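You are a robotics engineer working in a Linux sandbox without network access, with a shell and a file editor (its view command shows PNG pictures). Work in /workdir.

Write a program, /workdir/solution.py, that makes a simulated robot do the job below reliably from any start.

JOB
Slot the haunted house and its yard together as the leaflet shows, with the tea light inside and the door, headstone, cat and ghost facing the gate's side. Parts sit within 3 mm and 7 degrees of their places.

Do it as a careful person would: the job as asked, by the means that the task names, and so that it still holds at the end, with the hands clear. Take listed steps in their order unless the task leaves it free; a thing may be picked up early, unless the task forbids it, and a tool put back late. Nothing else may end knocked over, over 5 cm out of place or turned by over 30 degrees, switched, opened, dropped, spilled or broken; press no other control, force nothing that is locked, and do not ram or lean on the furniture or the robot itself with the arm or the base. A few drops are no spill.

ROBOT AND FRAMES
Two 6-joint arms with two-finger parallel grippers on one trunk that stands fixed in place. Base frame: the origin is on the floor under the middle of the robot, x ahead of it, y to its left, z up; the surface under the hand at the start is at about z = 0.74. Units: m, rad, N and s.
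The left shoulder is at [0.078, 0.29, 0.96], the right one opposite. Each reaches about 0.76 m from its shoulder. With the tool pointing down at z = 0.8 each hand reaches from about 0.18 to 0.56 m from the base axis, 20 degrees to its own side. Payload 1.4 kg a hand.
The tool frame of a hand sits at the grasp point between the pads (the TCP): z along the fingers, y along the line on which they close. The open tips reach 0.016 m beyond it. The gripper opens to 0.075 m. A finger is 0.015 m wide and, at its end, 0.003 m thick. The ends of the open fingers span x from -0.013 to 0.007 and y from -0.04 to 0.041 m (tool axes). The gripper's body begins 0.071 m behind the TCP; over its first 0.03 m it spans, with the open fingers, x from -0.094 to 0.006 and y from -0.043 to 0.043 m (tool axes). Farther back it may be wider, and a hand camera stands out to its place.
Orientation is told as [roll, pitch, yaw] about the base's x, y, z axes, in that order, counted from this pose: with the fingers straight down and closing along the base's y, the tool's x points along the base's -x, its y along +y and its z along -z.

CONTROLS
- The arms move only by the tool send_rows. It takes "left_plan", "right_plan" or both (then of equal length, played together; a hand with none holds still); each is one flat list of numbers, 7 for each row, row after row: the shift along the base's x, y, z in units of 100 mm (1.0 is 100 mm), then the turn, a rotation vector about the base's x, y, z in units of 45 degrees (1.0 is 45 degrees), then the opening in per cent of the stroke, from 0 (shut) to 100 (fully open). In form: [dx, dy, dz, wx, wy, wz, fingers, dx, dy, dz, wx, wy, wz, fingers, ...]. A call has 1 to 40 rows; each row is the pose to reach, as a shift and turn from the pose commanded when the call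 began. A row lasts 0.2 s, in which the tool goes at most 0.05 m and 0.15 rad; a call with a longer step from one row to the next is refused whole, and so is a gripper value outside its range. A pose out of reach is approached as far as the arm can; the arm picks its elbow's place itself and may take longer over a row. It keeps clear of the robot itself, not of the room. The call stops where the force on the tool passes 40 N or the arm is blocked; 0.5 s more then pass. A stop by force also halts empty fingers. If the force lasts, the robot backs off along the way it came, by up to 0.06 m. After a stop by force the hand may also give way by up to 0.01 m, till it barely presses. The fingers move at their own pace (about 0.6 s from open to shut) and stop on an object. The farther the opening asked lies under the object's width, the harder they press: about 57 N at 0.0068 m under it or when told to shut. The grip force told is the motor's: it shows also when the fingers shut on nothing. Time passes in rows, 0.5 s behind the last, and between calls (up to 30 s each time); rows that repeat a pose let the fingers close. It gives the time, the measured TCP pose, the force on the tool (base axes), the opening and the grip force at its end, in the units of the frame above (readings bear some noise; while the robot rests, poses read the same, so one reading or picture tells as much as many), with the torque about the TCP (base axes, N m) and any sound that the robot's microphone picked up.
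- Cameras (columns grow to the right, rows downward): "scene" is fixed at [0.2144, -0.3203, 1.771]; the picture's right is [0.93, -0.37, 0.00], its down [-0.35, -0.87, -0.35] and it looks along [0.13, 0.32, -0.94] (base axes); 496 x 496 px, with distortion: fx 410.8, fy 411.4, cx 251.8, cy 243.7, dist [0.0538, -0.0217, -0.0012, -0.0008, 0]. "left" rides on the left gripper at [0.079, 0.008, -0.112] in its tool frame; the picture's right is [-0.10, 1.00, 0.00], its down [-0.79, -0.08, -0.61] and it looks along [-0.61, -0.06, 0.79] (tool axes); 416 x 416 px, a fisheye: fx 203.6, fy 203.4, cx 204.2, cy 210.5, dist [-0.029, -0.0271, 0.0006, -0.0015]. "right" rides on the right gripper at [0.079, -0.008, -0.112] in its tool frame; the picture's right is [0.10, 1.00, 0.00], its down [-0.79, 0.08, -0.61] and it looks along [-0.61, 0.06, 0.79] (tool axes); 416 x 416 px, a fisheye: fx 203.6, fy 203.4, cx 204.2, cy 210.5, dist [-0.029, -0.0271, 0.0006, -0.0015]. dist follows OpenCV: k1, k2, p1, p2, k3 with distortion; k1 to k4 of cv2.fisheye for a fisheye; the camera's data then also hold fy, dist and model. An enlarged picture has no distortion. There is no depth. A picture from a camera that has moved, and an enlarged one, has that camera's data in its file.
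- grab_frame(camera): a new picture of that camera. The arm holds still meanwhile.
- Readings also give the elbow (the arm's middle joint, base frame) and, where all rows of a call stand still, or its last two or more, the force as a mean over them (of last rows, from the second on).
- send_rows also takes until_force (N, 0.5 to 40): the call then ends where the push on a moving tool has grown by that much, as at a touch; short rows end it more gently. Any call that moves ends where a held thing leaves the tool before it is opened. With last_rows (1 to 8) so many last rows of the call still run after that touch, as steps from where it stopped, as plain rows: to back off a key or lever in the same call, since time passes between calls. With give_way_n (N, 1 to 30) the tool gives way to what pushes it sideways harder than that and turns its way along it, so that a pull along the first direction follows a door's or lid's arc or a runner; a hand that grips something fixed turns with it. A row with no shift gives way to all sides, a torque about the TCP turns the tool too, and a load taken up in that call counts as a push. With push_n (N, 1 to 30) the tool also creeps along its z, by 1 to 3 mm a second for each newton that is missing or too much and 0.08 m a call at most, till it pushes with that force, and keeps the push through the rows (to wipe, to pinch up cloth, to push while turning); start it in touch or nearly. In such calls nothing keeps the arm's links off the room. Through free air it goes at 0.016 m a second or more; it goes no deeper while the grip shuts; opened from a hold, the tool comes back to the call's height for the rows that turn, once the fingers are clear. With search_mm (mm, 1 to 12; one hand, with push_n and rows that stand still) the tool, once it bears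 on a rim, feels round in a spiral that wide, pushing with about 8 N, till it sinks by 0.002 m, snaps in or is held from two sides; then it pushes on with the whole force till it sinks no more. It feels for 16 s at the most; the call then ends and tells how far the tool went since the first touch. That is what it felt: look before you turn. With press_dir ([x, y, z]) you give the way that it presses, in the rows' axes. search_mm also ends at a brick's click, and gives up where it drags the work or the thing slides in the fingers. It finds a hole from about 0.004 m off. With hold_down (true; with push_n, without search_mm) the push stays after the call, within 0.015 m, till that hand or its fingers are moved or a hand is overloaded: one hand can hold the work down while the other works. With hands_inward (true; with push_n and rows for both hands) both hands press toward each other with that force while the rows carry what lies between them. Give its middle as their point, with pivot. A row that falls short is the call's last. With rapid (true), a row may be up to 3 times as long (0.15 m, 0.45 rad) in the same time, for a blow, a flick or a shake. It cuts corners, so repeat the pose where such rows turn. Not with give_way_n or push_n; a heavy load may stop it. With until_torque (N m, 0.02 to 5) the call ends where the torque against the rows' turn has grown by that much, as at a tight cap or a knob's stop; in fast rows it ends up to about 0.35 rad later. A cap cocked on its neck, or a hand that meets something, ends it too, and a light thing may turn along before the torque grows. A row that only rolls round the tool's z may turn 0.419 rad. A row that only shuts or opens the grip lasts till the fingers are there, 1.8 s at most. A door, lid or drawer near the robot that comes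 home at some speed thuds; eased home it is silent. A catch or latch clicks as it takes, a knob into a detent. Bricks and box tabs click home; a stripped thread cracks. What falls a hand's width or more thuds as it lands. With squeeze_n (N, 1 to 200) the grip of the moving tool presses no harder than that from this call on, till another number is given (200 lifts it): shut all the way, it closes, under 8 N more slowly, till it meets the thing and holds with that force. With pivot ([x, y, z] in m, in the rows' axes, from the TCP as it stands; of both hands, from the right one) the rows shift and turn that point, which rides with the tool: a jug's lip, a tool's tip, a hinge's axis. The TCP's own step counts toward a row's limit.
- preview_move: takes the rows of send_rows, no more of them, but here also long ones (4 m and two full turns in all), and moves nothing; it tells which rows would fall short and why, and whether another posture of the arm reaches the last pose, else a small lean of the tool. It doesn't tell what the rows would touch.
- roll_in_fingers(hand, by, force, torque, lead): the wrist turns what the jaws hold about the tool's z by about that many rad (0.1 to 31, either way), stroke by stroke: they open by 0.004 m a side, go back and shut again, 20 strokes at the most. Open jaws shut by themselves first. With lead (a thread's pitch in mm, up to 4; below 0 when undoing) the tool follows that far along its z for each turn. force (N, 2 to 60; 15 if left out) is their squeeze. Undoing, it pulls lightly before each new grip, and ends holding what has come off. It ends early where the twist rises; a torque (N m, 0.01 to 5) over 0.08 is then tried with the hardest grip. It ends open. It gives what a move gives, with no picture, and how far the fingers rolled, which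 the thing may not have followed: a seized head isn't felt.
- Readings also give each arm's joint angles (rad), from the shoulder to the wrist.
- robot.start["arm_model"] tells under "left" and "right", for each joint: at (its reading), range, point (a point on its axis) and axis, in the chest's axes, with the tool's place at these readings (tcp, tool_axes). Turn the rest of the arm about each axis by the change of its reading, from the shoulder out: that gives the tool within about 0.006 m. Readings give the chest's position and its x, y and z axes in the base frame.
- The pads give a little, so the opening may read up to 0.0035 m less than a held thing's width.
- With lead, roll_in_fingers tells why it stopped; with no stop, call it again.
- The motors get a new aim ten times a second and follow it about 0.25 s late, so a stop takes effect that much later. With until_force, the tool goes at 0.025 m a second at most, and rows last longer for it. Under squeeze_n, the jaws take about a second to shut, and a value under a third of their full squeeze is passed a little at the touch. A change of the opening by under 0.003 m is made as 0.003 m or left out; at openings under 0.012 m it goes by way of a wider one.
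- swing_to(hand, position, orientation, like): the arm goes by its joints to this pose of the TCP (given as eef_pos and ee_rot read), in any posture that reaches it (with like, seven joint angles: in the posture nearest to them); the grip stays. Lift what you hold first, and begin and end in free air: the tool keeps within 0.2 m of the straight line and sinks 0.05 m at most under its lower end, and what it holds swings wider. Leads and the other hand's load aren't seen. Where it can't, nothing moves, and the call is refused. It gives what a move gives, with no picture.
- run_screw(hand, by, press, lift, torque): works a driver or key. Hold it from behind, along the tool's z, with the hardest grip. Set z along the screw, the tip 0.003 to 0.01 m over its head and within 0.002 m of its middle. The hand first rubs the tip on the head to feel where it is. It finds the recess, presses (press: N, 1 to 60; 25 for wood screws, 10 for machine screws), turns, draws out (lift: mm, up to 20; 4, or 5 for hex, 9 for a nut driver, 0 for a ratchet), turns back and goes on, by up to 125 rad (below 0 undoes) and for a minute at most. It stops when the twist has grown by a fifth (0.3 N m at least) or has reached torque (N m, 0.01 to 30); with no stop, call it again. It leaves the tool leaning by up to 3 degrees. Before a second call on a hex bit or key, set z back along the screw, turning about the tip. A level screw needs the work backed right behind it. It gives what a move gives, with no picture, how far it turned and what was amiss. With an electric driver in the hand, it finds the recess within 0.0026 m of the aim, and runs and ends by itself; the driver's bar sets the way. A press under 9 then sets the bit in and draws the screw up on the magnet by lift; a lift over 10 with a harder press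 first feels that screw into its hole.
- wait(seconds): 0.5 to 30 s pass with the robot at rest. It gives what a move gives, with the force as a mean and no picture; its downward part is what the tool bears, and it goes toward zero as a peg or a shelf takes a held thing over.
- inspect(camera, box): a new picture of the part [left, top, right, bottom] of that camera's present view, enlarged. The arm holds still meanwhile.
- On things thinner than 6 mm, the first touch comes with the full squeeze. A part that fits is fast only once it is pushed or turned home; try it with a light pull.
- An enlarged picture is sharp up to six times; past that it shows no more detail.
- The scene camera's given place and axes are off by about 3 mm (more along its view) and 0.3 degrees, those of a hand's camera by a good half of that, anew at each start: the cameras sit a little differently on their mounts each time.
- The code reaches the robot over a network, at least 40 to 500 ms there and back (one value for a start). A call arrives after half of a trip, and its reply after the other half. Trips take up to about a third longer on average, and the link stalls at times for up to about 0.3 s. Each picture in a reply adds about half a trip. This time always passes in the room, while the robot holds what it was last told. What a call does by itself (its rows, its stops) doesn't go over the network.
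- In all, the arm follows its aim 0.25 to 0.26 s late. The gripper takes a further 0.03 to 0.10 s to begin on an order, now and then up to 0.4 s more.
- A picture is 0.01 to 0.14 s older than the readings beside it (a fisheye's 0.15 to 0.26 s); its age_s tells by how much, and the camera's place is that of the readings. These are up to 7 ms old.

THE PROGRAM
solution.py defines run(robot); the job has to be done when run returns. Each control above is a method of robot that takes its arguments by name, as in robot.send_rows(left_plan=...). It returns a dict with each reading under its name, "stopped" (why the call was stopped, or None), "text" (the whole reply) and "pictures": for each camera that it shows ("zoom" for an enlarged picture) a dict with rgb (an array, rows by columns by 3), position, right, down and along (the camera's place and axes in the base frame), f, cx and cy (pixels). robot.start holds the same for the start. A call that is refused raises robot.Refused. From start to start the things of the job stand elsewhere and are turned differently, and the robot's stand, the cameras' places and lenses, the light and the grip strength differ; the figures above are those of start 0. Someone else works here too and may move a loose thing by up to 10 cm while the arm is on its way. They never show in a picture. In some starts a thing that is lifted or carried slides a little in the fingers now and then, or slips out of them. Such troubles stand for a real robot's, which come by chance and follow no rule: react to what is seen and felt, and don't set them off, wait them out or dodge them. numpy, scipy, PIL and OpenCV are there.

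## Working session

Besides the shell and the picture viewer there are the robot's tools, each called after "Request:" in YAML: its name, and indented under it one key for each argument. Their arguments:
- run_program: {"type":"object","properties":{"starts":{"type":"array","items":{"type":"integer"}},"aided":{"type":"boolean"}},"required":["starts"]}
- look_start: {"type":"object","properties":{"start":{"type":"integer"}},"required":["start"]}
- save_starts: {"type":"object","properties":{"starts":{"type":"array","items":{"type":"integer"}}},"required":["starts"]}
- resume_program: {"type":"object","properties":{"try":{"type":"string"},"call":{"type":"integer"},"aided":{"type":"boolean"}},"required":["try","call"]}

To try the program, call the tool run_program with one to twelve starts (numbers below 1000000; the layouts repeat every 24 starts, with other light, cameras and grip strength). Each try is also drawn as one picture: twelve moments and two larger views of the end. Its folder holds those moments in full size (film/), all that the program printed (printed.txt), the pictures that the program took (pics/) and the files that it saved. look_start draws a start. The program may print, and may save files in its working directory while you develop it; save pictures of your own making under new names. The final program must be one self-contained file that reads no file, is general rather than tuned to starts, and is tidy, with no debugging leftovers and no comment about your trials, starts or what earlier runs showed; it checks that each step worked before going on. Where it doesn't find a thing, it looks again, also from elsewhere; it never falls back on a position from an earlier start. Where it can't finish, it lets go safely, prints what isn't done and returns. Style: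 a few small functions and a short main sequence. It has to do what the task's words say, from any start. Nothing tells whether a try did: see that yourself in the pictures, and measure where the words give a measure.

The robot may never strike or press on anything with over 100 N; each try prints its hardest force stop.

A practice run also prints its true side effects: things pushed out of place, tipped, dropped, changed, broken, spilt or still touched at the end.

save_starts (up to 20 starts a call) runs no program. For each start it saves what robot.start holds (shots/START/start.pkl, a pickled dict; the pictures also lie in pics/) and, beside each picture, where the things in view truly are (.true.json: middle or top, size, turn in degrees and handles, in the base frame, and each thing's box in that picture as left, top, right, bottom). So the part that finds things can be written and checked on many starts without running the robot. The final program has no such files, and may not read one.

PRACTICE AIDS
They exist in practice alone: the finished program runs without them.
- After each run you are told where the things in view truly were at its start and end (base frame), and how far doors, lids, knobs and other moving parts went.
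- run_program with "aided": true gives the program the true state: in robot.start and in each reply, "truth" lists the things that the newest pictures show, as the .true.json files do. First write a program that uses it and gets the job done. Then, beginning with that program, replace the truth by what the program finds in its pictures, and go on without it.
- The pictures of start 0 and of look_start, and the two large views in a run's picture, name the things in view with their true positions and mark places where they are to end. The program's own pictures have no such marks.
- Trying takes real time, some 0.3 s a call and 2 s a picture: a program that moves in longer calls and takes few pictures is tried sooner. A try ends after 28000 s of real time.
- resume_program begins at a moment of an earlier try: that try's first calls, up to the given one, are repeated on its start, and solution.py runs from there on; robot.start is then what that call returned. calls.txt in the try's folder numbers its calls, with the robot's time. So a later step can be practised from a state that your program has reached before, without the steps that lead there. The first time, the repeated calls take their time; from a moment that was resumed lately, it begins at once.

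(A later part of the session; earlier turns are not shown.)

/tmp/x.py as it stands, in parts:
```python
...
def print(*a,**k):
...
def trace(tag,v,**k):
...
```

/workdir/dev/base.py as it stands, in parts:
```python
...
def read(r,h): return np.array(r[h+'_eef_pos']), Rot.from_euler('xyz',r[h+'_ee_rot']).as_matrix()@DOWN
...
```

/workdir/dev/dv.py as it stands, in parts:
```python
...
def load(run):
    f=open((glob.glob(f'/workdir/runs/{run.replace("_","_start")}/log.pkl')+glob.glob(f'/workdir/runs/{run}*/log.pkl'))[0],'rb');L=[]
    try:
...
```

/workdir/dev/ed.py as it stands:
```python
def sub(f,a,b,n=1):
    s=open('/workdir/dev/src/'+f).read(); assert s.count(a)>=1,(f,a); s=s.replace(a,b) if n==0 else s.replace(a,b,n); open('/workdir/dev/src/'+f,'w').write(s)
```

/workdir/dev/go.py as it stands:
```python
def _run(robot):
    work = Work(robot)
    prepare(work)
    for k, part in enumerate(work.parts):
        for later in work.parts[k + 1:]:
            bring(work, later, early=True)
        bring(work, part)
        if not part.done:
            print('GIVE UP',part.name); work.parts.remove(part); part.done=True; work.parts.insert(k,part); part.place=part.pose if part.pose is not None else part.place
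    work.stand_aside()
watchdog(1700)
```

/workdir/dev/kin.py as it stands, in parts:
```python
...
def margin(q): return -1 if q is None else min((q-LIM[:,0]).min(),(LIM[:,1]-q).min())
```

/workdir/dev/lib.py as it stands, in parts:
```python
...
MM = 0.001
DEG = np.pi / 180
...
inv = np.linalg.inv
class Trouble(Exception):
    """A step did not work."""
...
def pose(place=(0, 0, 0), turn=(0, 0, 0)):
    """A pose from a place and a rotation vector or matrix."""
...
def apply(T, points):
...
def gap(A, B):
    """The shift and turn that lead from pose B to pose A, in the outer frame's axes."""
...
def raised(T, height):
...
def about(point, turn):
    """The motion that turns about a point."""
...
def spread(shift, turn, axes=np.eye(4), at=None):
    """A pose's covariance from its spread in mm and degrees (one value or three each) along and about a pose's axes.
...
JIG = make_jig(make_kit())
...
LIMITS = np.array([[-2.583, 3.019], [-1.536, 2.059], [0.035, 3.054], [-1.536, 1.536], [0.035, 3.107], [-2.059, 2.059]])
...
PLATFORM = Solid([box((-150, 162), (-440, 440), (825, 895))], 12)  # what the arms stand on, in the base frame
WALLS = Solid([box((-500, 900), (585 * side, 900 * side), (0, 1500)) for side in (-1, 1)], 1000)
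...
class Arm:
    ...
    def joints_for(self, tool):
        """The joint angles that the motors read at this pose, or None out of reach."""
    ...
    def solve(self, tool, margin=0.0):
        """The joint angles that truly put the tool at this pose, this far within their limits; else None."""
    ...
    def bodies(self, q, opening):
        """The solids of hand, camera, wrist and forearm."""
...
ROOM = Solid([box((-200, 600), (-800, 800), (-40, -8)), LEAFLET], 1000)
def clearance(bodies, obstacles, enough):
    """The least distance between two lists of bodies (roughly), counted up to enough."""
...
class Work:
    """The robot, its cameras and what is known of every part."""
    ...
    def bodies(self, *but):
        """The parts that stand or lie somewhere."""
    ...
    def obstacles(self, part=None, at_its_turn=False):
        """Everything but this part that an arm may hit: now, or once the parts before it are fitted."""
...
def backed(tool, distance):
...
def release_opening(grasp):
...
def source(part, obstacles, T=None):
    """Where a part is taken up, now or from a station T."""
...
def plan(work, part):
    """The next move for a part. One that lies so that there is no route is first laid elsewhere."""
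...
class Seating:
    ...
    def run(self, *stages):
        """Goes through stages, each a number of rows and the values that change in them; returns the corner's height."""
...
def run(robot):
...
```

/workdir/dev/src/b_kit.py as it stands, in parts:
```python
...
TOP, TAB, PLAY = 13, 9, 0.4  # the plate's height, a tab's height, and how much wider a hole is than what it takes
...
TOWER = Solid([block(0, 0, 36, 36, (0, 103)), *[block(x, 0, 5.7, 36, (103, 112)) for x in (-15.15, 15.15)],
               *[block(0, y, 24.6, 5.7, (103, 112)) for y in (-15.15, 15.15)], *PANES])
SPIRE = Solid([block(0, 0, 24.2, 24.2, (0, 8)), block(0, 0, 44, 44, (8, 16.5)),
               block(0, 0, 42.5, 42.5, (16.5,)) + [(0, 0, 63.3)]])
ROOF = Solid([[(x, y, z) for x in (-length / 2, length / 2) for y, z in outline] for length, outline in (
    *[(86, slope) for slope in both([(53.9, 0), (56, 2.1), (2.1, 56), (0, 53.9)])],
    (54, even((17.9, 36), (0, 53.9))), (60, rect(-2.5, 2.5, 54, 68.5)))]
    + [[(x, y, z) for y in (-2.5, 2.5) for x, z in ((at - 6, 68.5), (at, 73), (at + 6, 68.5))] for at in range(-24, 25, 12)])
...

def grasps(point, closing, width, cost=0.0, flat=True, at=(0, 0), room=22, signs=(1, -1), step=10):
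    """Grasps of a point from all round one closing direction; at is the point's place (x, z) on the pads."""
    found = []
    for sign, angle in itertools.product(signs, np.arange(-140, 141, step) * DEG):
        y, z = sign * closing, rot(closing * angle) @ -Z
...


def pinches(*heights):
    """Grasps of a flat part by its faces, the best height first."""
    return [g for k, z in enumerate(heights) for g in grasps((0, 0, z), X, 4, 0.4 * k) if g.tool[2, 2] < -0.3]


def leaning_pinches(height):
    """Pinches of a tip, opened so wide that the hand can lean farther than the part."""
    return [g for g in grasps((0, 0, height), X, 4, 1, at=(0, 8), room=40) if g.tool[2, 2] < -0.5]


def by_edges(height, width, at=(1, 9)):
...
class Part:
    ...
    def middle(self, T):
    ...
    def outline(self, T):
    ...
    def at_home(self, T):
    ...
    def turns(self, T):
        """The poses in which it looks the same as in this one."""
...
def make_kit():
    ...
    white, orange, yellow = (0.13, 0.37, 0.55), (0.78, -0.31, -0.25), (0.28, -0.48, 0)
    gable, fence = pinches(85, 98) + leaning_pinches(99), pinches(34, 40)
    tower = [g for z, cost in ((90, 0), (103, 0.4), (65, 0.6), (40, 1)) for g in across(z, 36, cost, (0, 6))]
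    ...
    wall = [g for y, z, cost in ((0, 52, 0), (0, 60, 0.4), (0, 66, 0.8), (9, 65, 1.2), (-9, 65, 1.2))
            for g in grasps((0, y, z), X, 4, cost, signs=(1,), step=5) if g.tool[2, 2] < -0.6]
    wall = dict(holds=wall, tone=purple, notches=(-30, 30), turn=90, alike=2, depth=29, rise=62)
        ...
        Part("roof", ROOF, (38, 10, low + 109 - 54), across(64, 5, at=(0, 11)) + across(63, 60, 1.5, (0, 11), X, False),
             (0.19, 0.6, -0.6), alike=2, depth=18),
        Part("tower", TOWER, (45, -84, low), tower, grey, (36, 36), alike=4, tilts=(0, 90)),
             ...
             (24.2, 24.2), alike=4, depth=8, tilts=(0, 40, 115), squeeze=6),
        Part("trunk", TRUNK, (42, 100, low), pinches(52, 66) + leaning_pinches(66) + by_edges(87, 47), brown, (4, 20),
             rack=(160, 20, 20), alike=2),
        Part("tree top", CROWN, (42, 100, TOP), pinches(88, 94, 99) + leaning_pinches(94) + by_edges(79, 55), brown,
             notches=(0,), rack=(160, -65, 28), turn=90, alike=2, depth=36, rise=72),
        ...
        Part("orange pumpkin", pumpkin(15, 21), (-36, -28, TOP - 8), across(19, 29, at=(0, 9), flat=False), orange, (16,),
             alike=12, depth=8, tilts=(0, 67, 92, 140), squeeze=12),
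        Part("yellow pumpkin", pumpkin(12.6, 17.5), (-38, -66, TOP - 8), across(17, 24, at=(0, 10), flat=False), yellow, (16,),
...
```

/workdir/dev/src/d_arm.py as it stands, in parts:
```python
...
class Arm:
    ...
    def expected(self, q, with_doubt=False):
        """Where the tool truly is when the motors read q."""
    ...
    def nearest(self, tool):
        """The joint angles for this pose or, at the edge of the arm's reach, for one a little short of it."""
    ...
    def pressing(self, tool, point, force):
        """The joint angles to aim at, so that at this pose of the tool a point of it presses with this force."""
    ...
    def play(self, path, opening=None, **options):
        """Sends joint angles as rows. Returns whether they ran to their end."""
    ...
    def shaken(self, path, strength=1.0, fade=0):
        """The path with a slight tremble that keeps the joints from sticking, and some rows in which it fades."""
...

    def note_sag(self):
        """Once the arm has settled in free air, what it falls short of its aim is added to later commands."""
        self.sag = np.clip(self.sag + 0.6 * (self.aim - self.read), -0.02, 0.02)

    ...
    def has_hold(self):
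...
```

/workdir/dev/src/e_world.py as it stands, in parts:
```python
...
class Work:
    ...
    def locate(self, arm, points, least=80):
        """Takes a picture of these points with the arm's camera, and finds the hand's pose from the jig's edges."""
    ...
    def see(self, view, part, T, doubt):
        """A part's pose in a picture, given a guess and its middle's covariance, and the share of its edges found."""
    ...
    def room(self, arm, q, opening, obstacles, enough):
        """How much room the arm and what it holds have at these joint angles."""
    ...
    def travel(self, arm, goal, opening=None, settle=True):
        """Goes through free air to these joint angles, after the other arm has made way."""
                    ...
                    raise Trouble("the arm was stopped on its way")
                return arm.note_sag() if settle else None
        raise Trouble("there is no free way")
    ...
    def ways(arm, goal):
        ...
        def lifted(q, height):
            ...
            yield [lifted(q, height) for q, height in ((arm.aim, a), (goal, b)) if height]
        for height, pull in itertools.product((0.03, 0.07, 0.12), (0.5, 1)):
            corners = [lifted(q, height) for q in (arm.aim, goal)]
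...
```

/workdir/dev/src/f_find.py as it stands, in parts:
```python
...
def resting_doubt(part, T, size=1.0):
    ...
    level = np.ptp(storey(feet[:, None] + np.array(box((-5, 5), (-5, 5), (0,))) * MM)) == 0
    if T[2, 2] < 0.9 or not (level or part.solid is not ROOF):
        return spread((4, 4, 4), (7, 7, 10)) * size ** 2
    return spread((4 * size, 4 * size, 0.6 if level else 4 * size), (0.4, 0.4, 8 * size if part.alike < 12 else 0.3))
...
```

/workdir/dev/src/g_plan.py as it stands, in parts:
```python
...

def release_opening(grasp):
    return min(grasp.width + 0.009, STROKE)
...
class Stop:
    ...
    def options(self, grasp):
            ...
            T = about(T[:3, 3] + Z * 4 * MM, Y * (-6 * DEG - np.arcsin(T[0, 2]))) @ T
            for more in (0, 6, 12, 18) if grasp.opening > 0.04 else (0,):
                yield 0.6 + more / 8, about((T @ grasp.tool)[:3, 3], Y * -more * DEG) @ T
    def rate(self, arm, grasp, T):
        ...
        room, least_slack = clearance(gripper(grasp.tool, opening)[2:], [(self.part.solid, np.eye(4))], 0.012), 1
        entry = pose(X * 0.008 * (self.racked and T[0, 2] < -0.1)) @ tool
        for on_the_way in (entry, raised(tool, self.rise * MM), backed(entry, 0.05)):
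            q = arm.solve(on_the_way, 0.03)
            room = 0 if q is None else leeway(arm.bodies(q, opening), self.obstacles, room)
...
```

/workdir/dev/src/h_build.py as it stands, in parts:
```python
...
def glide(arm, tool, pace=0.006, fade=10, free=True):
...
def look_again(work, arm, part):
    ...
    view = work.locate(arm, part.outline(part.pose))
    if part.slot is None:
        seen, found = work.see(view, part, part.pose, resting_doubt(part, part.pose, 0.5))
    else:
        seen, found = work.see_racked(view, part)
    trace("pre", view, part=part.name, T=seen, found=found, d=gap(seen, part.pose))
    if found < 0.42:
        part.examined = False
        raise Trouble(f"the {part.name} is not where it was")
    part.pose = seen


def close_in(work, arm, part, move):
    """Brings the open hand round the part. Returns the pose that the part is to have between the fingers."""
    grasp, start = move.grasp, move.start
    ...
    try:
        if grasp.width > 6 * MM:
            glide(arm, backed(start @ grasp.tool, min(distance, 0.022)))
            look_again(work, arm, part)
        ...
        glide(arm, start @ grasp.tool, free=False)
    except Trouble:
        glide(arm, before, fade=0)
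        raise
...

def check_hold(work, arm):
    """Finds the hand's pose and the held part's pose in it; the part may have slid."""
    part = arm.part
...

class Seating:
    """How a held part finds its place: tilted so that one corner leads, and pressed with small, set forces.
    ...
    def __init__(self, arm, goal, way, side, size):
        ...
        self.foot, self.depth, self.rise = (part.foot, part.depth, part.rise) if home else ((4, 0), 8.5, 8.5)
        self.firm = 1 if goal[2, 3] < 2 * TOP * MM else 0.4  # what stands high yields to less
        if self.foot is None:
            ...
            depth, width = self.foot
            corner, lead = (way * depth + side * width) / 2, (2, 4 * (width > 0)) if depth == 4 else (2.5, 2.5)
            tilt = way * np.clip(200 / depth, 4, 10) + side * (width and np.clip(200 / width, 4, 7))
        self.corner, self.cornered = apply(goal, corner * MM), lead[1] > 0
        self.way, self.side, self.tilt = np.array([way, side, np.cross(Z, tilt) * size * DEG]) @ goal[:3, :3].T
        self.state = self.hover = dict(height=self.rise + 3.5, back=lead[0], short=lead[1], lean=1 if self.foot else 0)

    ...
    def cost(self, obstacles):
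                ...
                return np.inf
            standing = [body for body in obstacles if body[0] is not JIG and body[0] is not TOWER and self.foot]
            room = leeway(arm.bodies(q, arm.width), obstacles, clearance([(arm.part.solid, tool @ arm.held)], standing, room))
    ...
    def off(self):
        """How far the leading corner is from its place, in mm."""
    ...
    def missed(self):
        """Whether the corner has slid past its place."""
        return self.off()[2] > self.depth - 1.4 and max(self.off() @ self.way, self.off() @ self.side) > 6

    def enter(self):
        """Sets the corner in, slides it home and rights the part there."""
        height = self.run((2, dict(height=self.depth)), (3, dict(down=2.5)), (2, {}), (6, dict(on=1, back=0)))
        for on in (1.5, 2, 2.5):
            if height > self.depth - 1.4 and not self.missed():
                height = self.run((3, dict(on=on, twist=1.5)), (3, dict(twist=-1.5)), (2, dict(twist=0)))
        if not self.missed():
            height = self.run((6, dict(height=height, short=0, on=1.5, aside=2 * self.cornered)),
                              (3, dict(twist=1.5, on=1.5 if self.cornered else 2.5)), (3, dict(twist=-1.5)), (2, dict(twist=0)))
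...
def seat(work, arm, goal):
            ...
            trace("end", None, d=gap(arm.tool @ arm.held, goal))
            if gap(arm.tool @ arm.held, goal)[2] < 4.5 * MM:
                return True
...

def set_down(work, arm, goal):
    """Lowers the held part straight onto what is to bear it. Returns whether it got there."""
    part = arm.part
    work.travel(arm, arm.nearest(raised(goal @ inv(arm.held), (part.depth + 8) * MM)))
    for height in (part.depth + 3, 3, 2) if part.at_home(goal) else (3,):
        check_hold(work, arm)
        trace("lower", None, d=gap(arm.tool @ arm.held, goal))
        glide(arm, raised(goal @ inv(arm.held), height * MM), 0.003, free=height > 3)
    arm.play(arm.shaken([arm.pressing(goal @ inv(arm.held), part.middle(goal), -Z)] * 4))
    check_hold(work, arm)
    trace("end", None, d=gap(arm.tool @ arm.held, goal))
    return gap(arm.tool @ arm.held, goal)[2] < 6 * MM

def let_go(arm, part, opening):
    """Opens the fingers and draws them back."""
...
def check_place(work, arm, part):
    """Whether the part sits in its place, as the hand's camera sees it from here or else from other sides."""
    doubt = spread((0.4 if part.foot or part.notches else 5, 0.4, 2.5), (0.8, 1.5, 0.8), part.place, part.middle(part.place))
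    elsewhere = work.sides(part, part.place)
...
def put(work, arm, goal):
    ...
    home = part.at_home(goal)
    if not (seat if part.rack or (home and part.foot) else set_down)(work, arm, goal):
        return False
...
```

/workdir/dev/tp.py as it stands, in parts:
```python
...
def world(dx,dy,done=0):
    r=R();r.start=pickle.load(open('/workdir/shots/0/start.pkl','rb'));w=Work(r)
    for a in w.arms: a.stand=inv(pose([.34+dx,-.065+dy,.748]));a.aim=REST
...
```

View /workdir/dev/a.png

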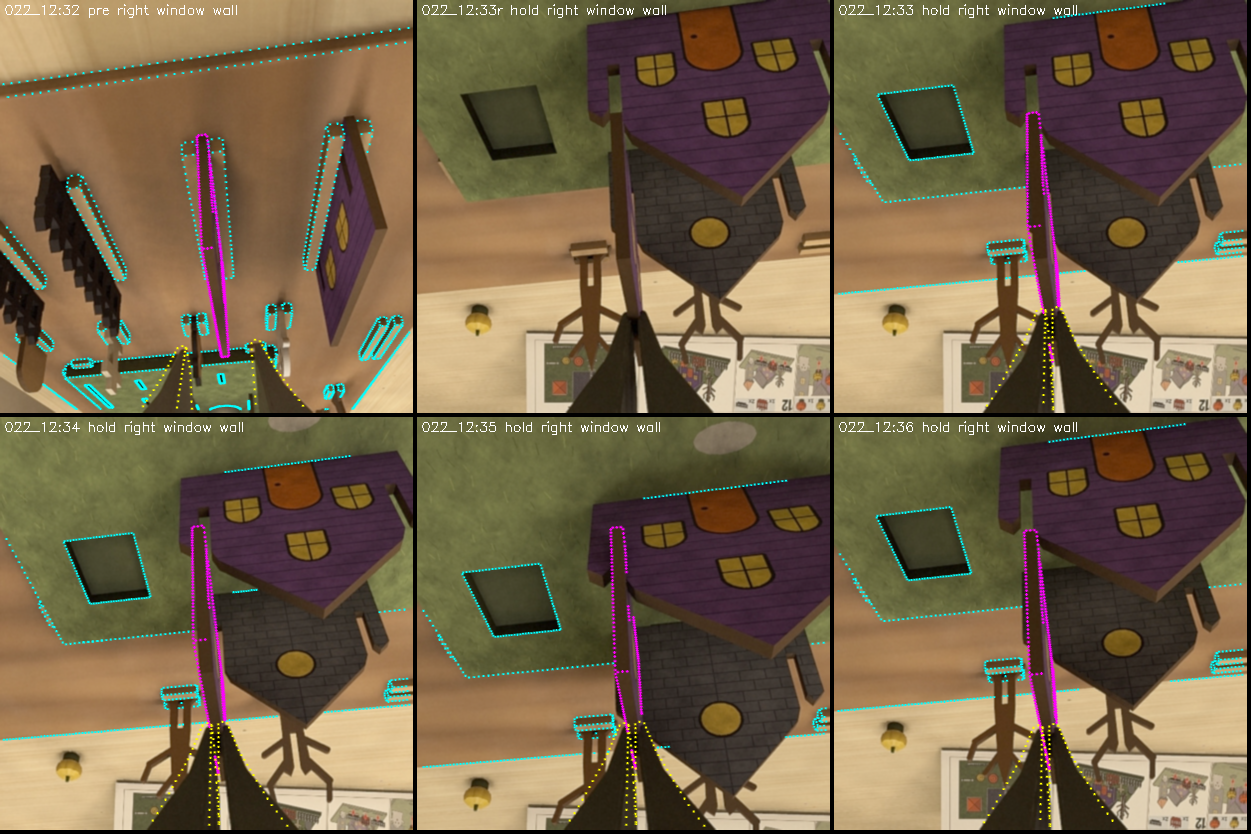

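```bash
cd /workdir/dev; cat > ts.py <<'E'
from dv import *
class R: pass
def restore(run,call=None):
    d=f'/workdir/runs/{run.replace("_","_start")}';fs=sorted(glob.glob(d+'/state*.pkl'),key=lambda f:int(f.split('state')[1][:-4]))
    s=pickle.load(open(fs[-1] if call is None else f'{d}/state{call}.pkl','rb'))
    r=R();r.start=pickle.load(open('/workdir/shots/0/start.pkl','rb'));w=Work(r);w.camera=s['camera']
    for p,x in zip(w.parts,s['parts']): p.__dict__.update(x)
    for a,x in zip(w.arms,s['arms']): a.__dict__.update(x)
    return w,{p.name:p for p in w.parts}
NB=['f1','f2','palm','cam','wrist','fore','held']
def tight(w,arm,q,op,obst,part=None):
    names={id(p.solid):p.name for p in w.parts};names.update({id(JIG):'jig',id(ROOM):'room',id(PLATFORM):'plat',id(WALLS):'wall'})
    return min((round(clearance([b],[o],.03)*1000,1),bn,names[id(o[0])]) for bn,b in zip(NB,arm.bodies(q,op)) for o in obst)
def why(w,st,arm,g,T):
    tool=T@g.tool;op=g.opening if st.taking else release_opening(g);out=[]
    if tool[2,2]>-.25: return 'up'
    for nm,t in (('at',tool),('back',backed(tool,.05)),('up',raised(tool,st.rise*MM))):
        q=arm.solve(t,.03)
        if q is None:
            q=arm.joints_for(t)
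            return nm+(':far' if q is None else ':lim%d'%np.argmin(np.minimum(q-LIMITS[:,0],LIMITS[:,1]-q)*[1,1,.3,1,1,1]))
        out.append(tight(w,arm,q,op,st.obstacles))
    return str(min(out))
E
python3 - <<'E'
from ts import *
w,P=restore('022_8');p=P['orange pumpkin'];print(p.pose,np.degrees(np.arccos(p.pose[2,2])),apply(inv(w.arms[0].stand),p.pose[:3,3]))
st=source(p,w.obstacles(p))
import collections
c=collections.Counter()
for arm in w.arms:
  for g in p.grasps:
    for T in st.poses:
        t=T@g.tool;r=why(w,st,arm,g,T);c[arm.name,r[:9]]+=1
        if r[0]=='(' and float(r[1:].split(',')[0])>-4: print(arm.name,np.round(t[:3,2],1),np.round(t[:3,1],1),r)
print(c.most_common(8))
w,P=restore('022_1',408);p=P['yellow pumpkin'];m=plan(w,p);arm=m.arm;print(p.pose[:3,3],m.cost)
for h in(0,.022,.04,.06,.08):
  for dx in (0,.03,.06):
    q=arm.solve(pose([dx,0,h])@m.start@m.grasp.tool);print(h,dx,None if q is None else (np.round(q,2),tight(w,arm,q,.024,w.obstacles(p))))
print(arm.solve(raised(m.goal@m.grasp.tool,.02)))
E
python3 m.py 022_8:8 9 5
```

```text
[[-0.423 -0.792  0.441  0.243]
 [-0.641  0.605  0.472 -0.136]
 [-0.641 -0.082 -0.763  0.02 ]
 [ 0.     0.     0.     1.   ]] 139.76671536775197 [ 0.626 -0.154  0.768]Traceback (most recent call last):
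  File "<stdin>", line 10, in <module>
ValueError: could not convert string to float: 'np.float64(-14.1)'
```

View /workdir/dev/a.png

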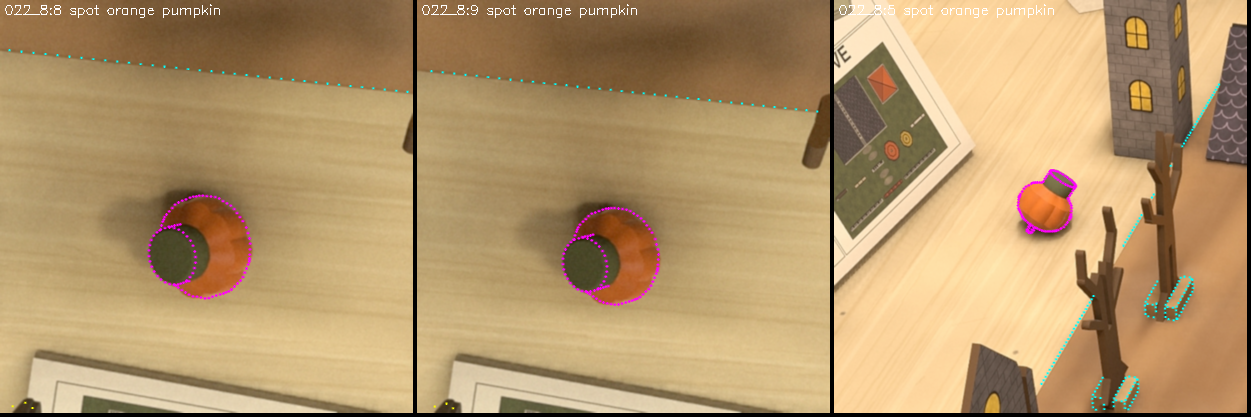

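```bash
cd /workdir/dev; sed -i 's/(round(clearance(\[b\],\[o\],.03)\*1000,1)/(float(round(clearance([b],[o],.03)*1000,1))/' ts.py; python3 - <<'E'
from ed import sub
# ---- kit
sub('b_kit.py','''def grasps(point, closing, width, cost=0.0, flat=True, at=(0, 0), room=22, signs=(1, -1), step=10):''','''def grasps(point, closing, width, cost=0.0, flat=True, at=(0, 0), room=22, signs=(1, -1), step=10):''')
sub('b_kit.py',"np.arange(-140, 141, step) * DEG","np.arange(-180, 180, step) * DEG")
sub('b_kit.py','''grasps((0, 0, z), X, 4, 0.4 * k) if g.tool[2, 2] < -0.3]


def leaning_pinches(height):
    """Pinches of a tip, opened so wide that the hand can lean farther than the part."""
    return [g for g in grasps((0, 0, height), X, 4, 1, at=(0, 8), room=40) if g.tool[2, 2] < -0.5]
''','''grasps((0, 0, z), X, 4, 0.4 * k, room=36) if g.tool[2, 2] < -0.3]
''')
sub('b_kit.py',"pinches(85, 98) + leaning_pinches(99)","pinches(85, 98, 106)")
sub('b_kit.py',"pinches(52, 66) + leaning_pinches(66) + by_edges(87, 47), brown, (4, 20),\n             rack","pinches(66, 74, 52), brown, (4, 20), rack")
sub('b_kit.py',"pinches(88, 94, 99) + leaning_pinches(94) + by_edges(79, 55), brown,","pinches(88, 94, 100), brown,")
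sub('b_kit.py',"grasps((0, y, z), X, 4, cost, signs=(1,), step=5)","grasps((0, y, z), X, 4, cost, room=30, signs=(1,), step=5)")
sub('b_kit.py',"(0.19, 0.6, -0.6), alike=2, depth=18),","(0.19, 0.6, -0.6), (54, 0), alike=2, depth=18),")
sub('b_kit.py',"tilts=(0, 67, 92, 140), squeeze=12","tilts=(0, 67, 92, 140), squeeze=16",0)
# ---- arm
sub('d_arm.py','''    def note_sag(self):
        """Once the arm has settled in free air, what it falls short of its aim is added to later commands."""
''','''    def catch_up(self):
        """Rows count from the robot's last command, which is lost track of where the arm was hindered."""
        if abs(self.aim - self.read).max() > 0.05:
            self.sent = self.read
            self.play(self.shaken(self.between(self.read, self.aim, 0.01), fade=10))

    def note_sag(self):
        """Once the arm has settled in free air, what it falls short of its aim is added to later commands."""
        self.catch_up()
''')
sub('e_world.py',"return arm.note_sag() if settle else None","return arm.note_sag() if settle else arm.catch_up()")
sub('e_world.py','''        for height, pull in itertools.product''','''        for out, height in itertools.product((0.03, 0.06), (0.05, 0.1)):  # out from under the robot, or in under it
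            ends = [arm.solve(pose(X * out) @ arm.expected(q), 0.02) if arm.expected(q)[0, 3] < -0.08 else q
                    for q in (arm.aim, goal)]
            if not any(q is None for q in ends):
                yield [ends[0], lifted(ends[0], height), lifted(ends[1], height), ends[1]]
        for height, pull in itertools.product''')
# ---- find
sub('f_find.py','''    if T[2, 2] < 0.9 or not (level or part.solid is not ROOF):
''','''    if level and part.solid is TOWER and abs(T[2, 2]) < 0.05:
        return spread((4 * size, 4 * size, 0.6), (0.6, 0.6, 8 * size))
    if T[2, 2] < 0.9 or not (level or part.solid is not ROOF):
''')
# ---- plan
sub('g_plan.py',"for more in (0, 6, 12, 18) if grasp.opening > 0.04 else (0,):","for more in (0, 6, 12, 18):")
sub('g_plan.py','''        entry = pose(X * 0.008 * (self.racked and T[0, 2] < -0.1)) @ tool
        for on_the_way in (entry, raised(tool, self.rise * MM), backed(entry, 0.05)):
''','''        entry = entry_pose(self.part, self.poses[0], tool, opening) if self.racked else tool
        if entry is None:
            return np.inf
        for on_the_way in (entry, raised(tool, self.rise * MM), backed(entry, 0.05)):
''')
sub('g_plan.py','''def release_opening(''','''def entry_pose(part, T, tool, opening):
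    """The nearest pose to the tool's at which the open fingers pass a flat part on both sides; None if they can't."""
    points = apply(inv(tool) @ T, part.solid.points)
    between = points[(points[:, 2] < 0.018) & (points[:, 0] < 0.015), 1]
    least, most = between.max(initial=-1) + 0.007 - opening / 2, between.min(initial=1) - 0.007 + opening / 2
    return tool @ pose(Y * np.clip(0, least, most)) if least < most + 0.002 else None


def release_opening(''')
# ---- build
s=open('src/h_build.py').read()
a=s.index("    try:\n        if grasp.width > 6 * MM:");b=s.index("    except Trouble:\n        glide(arm, before")
s=s[:a]+'''    try:
        if part.slot is None:
            glide(arm, backed(start @ grasp.tool, min(distance, 0.022)))
            look_again(work, arm, part)
            seen = min(part.turns(part.pose), key=lambda T: abs(T - start).max())
            turn = gap(seen, start)[3:] * Z * (part.alike < 12)
            part.pose, start = seen, about(part.middle(seen), turn) @ pose(part.middle(seen) - part.middle(start)) @ start
        else:
            entry = entry_pose(part, part.pose, start @ grasp.tool, grasp.opening)
            glide(arm, backed(entry, distance), fade=4, free=False)
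            glide(arm, entry, 0.005, fade=0)
        glide(arm, start @ grasp.tool, free=False)
'''+s[b:]
a=s.index("def check_hold(");b=s.index("class Seating:")
s=s[:a]+'''def check_hold(work, arm, margin=0.25):
    """Finds the hand's pose and the held part's pose in it. It counts as having slid if that fits better by margin."""
    part = arm.part
    if not arm.has_hold():
        raise Trouble(f"the {part.name} has slipped")
    view = work.locate(arm, part.outline(arm.tool @ arm.held))
    guess = arm.tool @ arm.gripped
    pads = arm.tool if arm.grasp.flat else pose(part.middle(guess), arm.tool[:3, :3])
    tilts = np.array([0.4, 1.2, 0.4] if arm.grasp.flat else [2, 8, 2])
    seen, found = work.see(view, part, guess, spread((1.2, 0.5, 1), tilts, pads, part.middle(guess)))
    margin *= 1 if part.rack else 0.5  # flat parts are seen edge on
    if found < 0.95 - margin:
        slid, found_slid = work.see(view, part, guess, spread((5, 0.5, 5), tilts + Y * 9, pads, part.middle(guess)))
        trace("slid?", None, found=found_slid, was=found, d=gap(inv(arm.tool) @ slid, arm.gripped))
        if found_slid > found + margin:
            seen, found = slid, found_slid
    trace("hold", view, part=part.name, T=seen, found=found, d=gap(inv(arm.tool) @ seen, arm.gripped), width=arm.width)
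    if found > 0.35:
        arm.held = inv(arm.tool) @ seen


'''+s[b:]
a=s.index("def set_down(");b=s.index("def let_go(")
s=s[:a]+'''def set_down(work, arm, goal):
    """Lowers the held part straight onto the ground."""
    work.travel(arm, arm.nearest(raised(goal @ inv(arm.held), 0.018)))
    check_hold(work, arm)
    glide(arm, raised(goal @ inv(arm.held), 3 * MM), 0.003, free=False)
    arm.play(arm.shaken([arm.pressing(goal @ inv(arm.held), arm.part.middle(goal), -Z)] * 6))
    trace("end", None, d=gap(arm.tool @ arm.held, goal))
    return True


'''+s[b:]
open('src/h_build.py','w').write(s)
sub('h_build.py',"(seat if part.rack or (home and part.foot) else set_down)","(seat if part.rack or home else set_down)")
sub('h_build.py',"doubt = spread((0.4 if part.foot or part.notches else 5, 0.4, 2.5)","doubt = spread((5 if part.solid is ROOF else 0.4, 0.4, 2.5)")
sub('h_build.py',"self.firm = 1 if goal[2, 3] < 2 * TOP * MM else 0.4  # what stands high yields to less","self.firm = 0.4 if part.solid is SPIRE else 1  # the tower's top yields to little")
sub('h_build.py','''            corner, lead = (way * depth + side * width) / 2, (2, 4 * (width > 0)) if depth == 4 else (2.5, 2.5)
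            tilt = way * np.clip(200 / depth, 4, 10) + side * (width and np.clip(200 / width, 4, 7))
''','''            corner = (way * depth + side * width) / 2 + Z * 36 * (part.solid is ROOF)
            lead = (2, width and np.clip(width / 6, 4, 8)) if depth == 4 else (2.5, width and 2.5)
            tilt = way * np.clip(200 / depth, 5, 10) + side * (width and 6.5)
''')
sub('h_build.py','''        self.state = self.hover = dict(''','''        self.top = self.depth  # the corner's height as it first bears
        self.state = self.hover = dict(''')
sub('h_build.py',"standing = [body for body in obstacles if body[0] is not JIG and body[0] is not TOWER and self.foot]","standing = [body for body in obstacles if body[0] is not JIG and self.goal[2, 3] < 0.01]")
sub('h_build.py',"return self.off()[2] > self.depth - 1.4 and","return self.off()[2] > self.top - 1.4 and")
sub('h_build.py','''        height = self.run((2, dict(height=self.depth)), (3, dict(down=2.5)), (2, {}), (6, dict(on=1, back=0)))
        for on in (1.5, 2, 2.5):
            if height > self.depth - 1.4 and not self.missed():
                height = self.run((3, dict(on=on, twist=1.5)), (3, dict(twist=-1.5)), (2, dict(twist=0)))
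''','''        height = self.run((2, dict(height=self.depth)), (3, dict(down=2.5)), (3, {}))
        self.top, sway = np.clip(height, self.depth - 3.5, self.depth + 4), 1.2 * (len(self.foot) == 1)
        for on in (0.8, 1.5, 2.2):
            if height > self.top - 1.4 and not self.missed():
                height = self.run((4, dict(on=on, back=0, twist=1, aside=sway)), (4, dict(twist=-1, aside=-sway)),
                                  (2, dict(twist=0, aside=0)))
''')
sub('h_build.py',"(6, dict(height=height, short=0, on=1.5,","(6, dict(height=height, back=0, short=0, on=1.5,")
sub('h_build.py','''        check_hold(work, arm)
        trace("hover"''','''        check_hold(work, arm, 0.1 if count % 2 else 0.25)
        trace("hover"''')
sub('h_build.py',"            if gap(arm.tool @ arm.held, goal)[2] < 4.5 * MM:","            if gap(arm.tool @ arm.held, goal)[2] / MM < max(2.5, way.top - way.depth + 4.5):")
E
./x.sh go.py; cat > tu.py <<'E'
from ts import *
from tp import desc
w,P=restore('022_8');p=P['orange pumpkin']
for _ in range(4):
    t0=time.time();m=plan(w,p)
    if not m.arm: print('NONE');break
    print(desc(m),np.round(m.goal[:3,3]*1000),np.degrees(np.arccos(m.goal[2,2])).round(),time.time()-t0);p.pose=m.goal
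    if p.at_home(m.goal): break
w,P=restore('022_1',408);p=P['yellow pumpkin'];m=plan(w,p);arm=m.arm;print(p.pose[:3,3],m.cost)
for h in(0,.022,.06):
  for dx in (0,.03,.06):
    q=arm.solve(pose([dx,0,h])@m.start@m.grasp.tool);print(h,dx,None if q is None else (np.round(q,2),tight(w,arm,q,.024,w.obstacles(p))))
arm.aim=arm.solve(raised(m.start@m.grasp.tool,.022));arm.part=p;arm.grasp=m.grasp;arm.held=inv(m.grasp.tool);arm.width=.024
arm.play=lambda path,*a,**k:print('way',len(path)) or True;arm.note_sag=lambda:0
way=seatings(w,arm,m.goal)[0];g=arm.nearest(raised(way.tool(**way.hover),.005));print(g,w.room(arm,g,.024,w.obstacles(),.02),tight(w,arm,g,.024,w.obstacles()))
w.travel(arm,g)
E
(timeout 400 python3 tq.py 2 3 5 17 > o1.txt 2>&1 &  timeout 400 python3 tu.py > o2.txt 2>&1; wait); cat o1.txt o2.txt
```

```text
2: [ghost  3.1lF 20  38 ->[-78. -78.] t0] [stone gable  6.6lF 20  98] [door wall  4.7lF 30  85] [tower  3.2rF 60 106] [trunk  4.6lF 20  66] [tree top  7.2rF 70  88] 48s
3: [ghost  1.6lF 30  38 ->[-78. -78.] t0] [stone gable  4.9lF 40  98] [right window wall  4.5lF 40  65] [tower  2.7lF 60  93] 41s
5: (tower blocked by ['trunk', 'tree top']) [trunk  4.1rF 50  66 ->[-78. -78.] t0] [tree top  5.4rF 30  88 ->[-78.  91.] t0] [tower 17.4rF140   4 ->[ -53. -237.] t90] [tower  3.9rF 60  93] [ghost  6.2lF 30  46] 41s
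17: (tower blocked by ['tree top']) [tree top  5.6rF 60  88 ->[-78. -71.] t0] [tower 12.1rF120  37 ->[-128. -157.] t90] [tower  2.8rF 70  92] [ghost  5.0lF 20  46] 43s
14.6rE170  10 [ -15. -191.   28.] 140.0 10.420105934143066
11.8rE 90  19 [ -88. -221.    7.] 67.0 3.0015335083007812
 6.1rE 30  27 [-36. -28.   5.] 0.0 0.48604750633239746
[-0.154 -0.257 -0.008] 1.537224807779384
0 0 (array([-0.26,  0.64,  2.23,  0.8 ,  1.72, -0.27]), (7.2, 'f1', 'jig'))
0 0.03 (array([-0.23,  0.71,  2.09,  0.88,  1.71, -0.24]), (1.3, 'f1', 'jig'))
0 0.06 (array([-0.21,  0.77,  1.94,  0.97,  1.7 , -0.23]), (1.3, 'f1', 'jig'))
0.022 0 (array([-0.26,  0.57,  2.23,  0.88,  1.72, -0.27]), (23.3, 'f1', 'jig'))
0.022 0.03 (array([-0.23,  0.64,  2.09,  0.96,  1.71, -0.25]), (23.3, 'f1', 'jig'))
0.022 0.06 (array([-0.21,  0.71,  1.94,  1.03,  1.7 , -0.23]), (23.3, 'f1', 'jig'))
0.06 0 (array([-0.26,  0.44,  2.2 ,  1.03,  1.72, -0.27]), (13.6, 'f1', 'plat'))
0.06 0.03 (array([-0.23,  0.52,  2.07,  1.09,  1.71, -0.25]), (30.0, 'cam', 'cat'))
0.06 0.06 (array([-0.21,  0.61,  1.92,  1.15,  1.7 , -0.23]), (30.0, 'cam', 'cat'))
[-0.012  0.483  2.288  0.589  1.063  1.513] 0.001433689311628225 (1.4, 'palm', 'spire')
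Traceback (most recent call last):
  File "/workdir/dev/tu.py", line 16, in <module>
    w.travel(arm,g)
    ~~~~~~~~^^^^^^^
  File "/workdir/dev/lib.py", line 964, in travel
    raise Trouble("there is no free way")
lib.Trouble: there is no free way
```

```bash
cd /workdir/dev; ls; wc -l src/*.py; cat build.py x.sh go.py full.py
```

```text
__pycache__
a.png
b.png
base.py
build.py
cam6.pkl
dv.py
e1.py
e10.py
e11.py
e2.py
e3.py
e4.py
e5.py
e6.py
e7.py
e8.py
e9.py
ed.py
faces.py
fit0.py
found.pkl
full.py
g6.pkl
go.py
k1.py
kin.py
lib.py
m.py
m1.py
mont.py
o1.txt
o2.txt
pfit.py
rec.py
sc.py
sc0.png
sc12.png
src
src_019
src_021
st.py
t.py
t1.py
t2.py
t3.py
t4.out
t4.py
tf.py
tf2.py
tp.py
tq.py
tr.py
ts.py
tu.py
u.py
v.py
x.sh
  207 src/a_geom.py
  169 src/b_kit.py
  163 src/c_vision.py
  231 src/d_arm.py
  216 src/e_world.py
  175 src/f_find.py
  195 src/g_plan.py
  310 src/h_build.py
   97 src/i_main.py
 1763 total
"""Concatenates src/*.py; `from build import *` gives the library for experiments."""
import glob, sys
def text(): return ''.join(open(f).read() for f in sorted(glob.glob('/workdir/dev/src/*.py')))
if __name__=='__main__':
    open('/workdir/dev/lib.py','w').write(text())
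    if len(sys.argv)>1: open('/workdir/solution.py','w').write(text()+(open(sys.argv[1]).read() if sys.argv[1]!='final' else ''))
#!/bin/bash
# x.sh experiment.py : builds solution.py = library + recorder + experiment
cd /workdir/dev; cat rec.py $1 > /tmp/x.py; python3 build.py /tmp/x.py; python3 -c "import ast;ast.parse(open('/workdir/solution.py').read());import lib"
def _run(robot):
    work = Work(robot)
    prepare(work)
    for k, part in enumerate(work.parts):
        for later in work.parts[k + 1:]:
            bring(work, later, early=True)
        bring(work, part)
        if not part.done:
            print('GIVE UP',part.name); work.parts.remove(part); part.done=True; work.parts.insert(k,part); part.place=part.pose if part.pose is not None else part.place
    work.stand_aside()
watchdog(1700)
```

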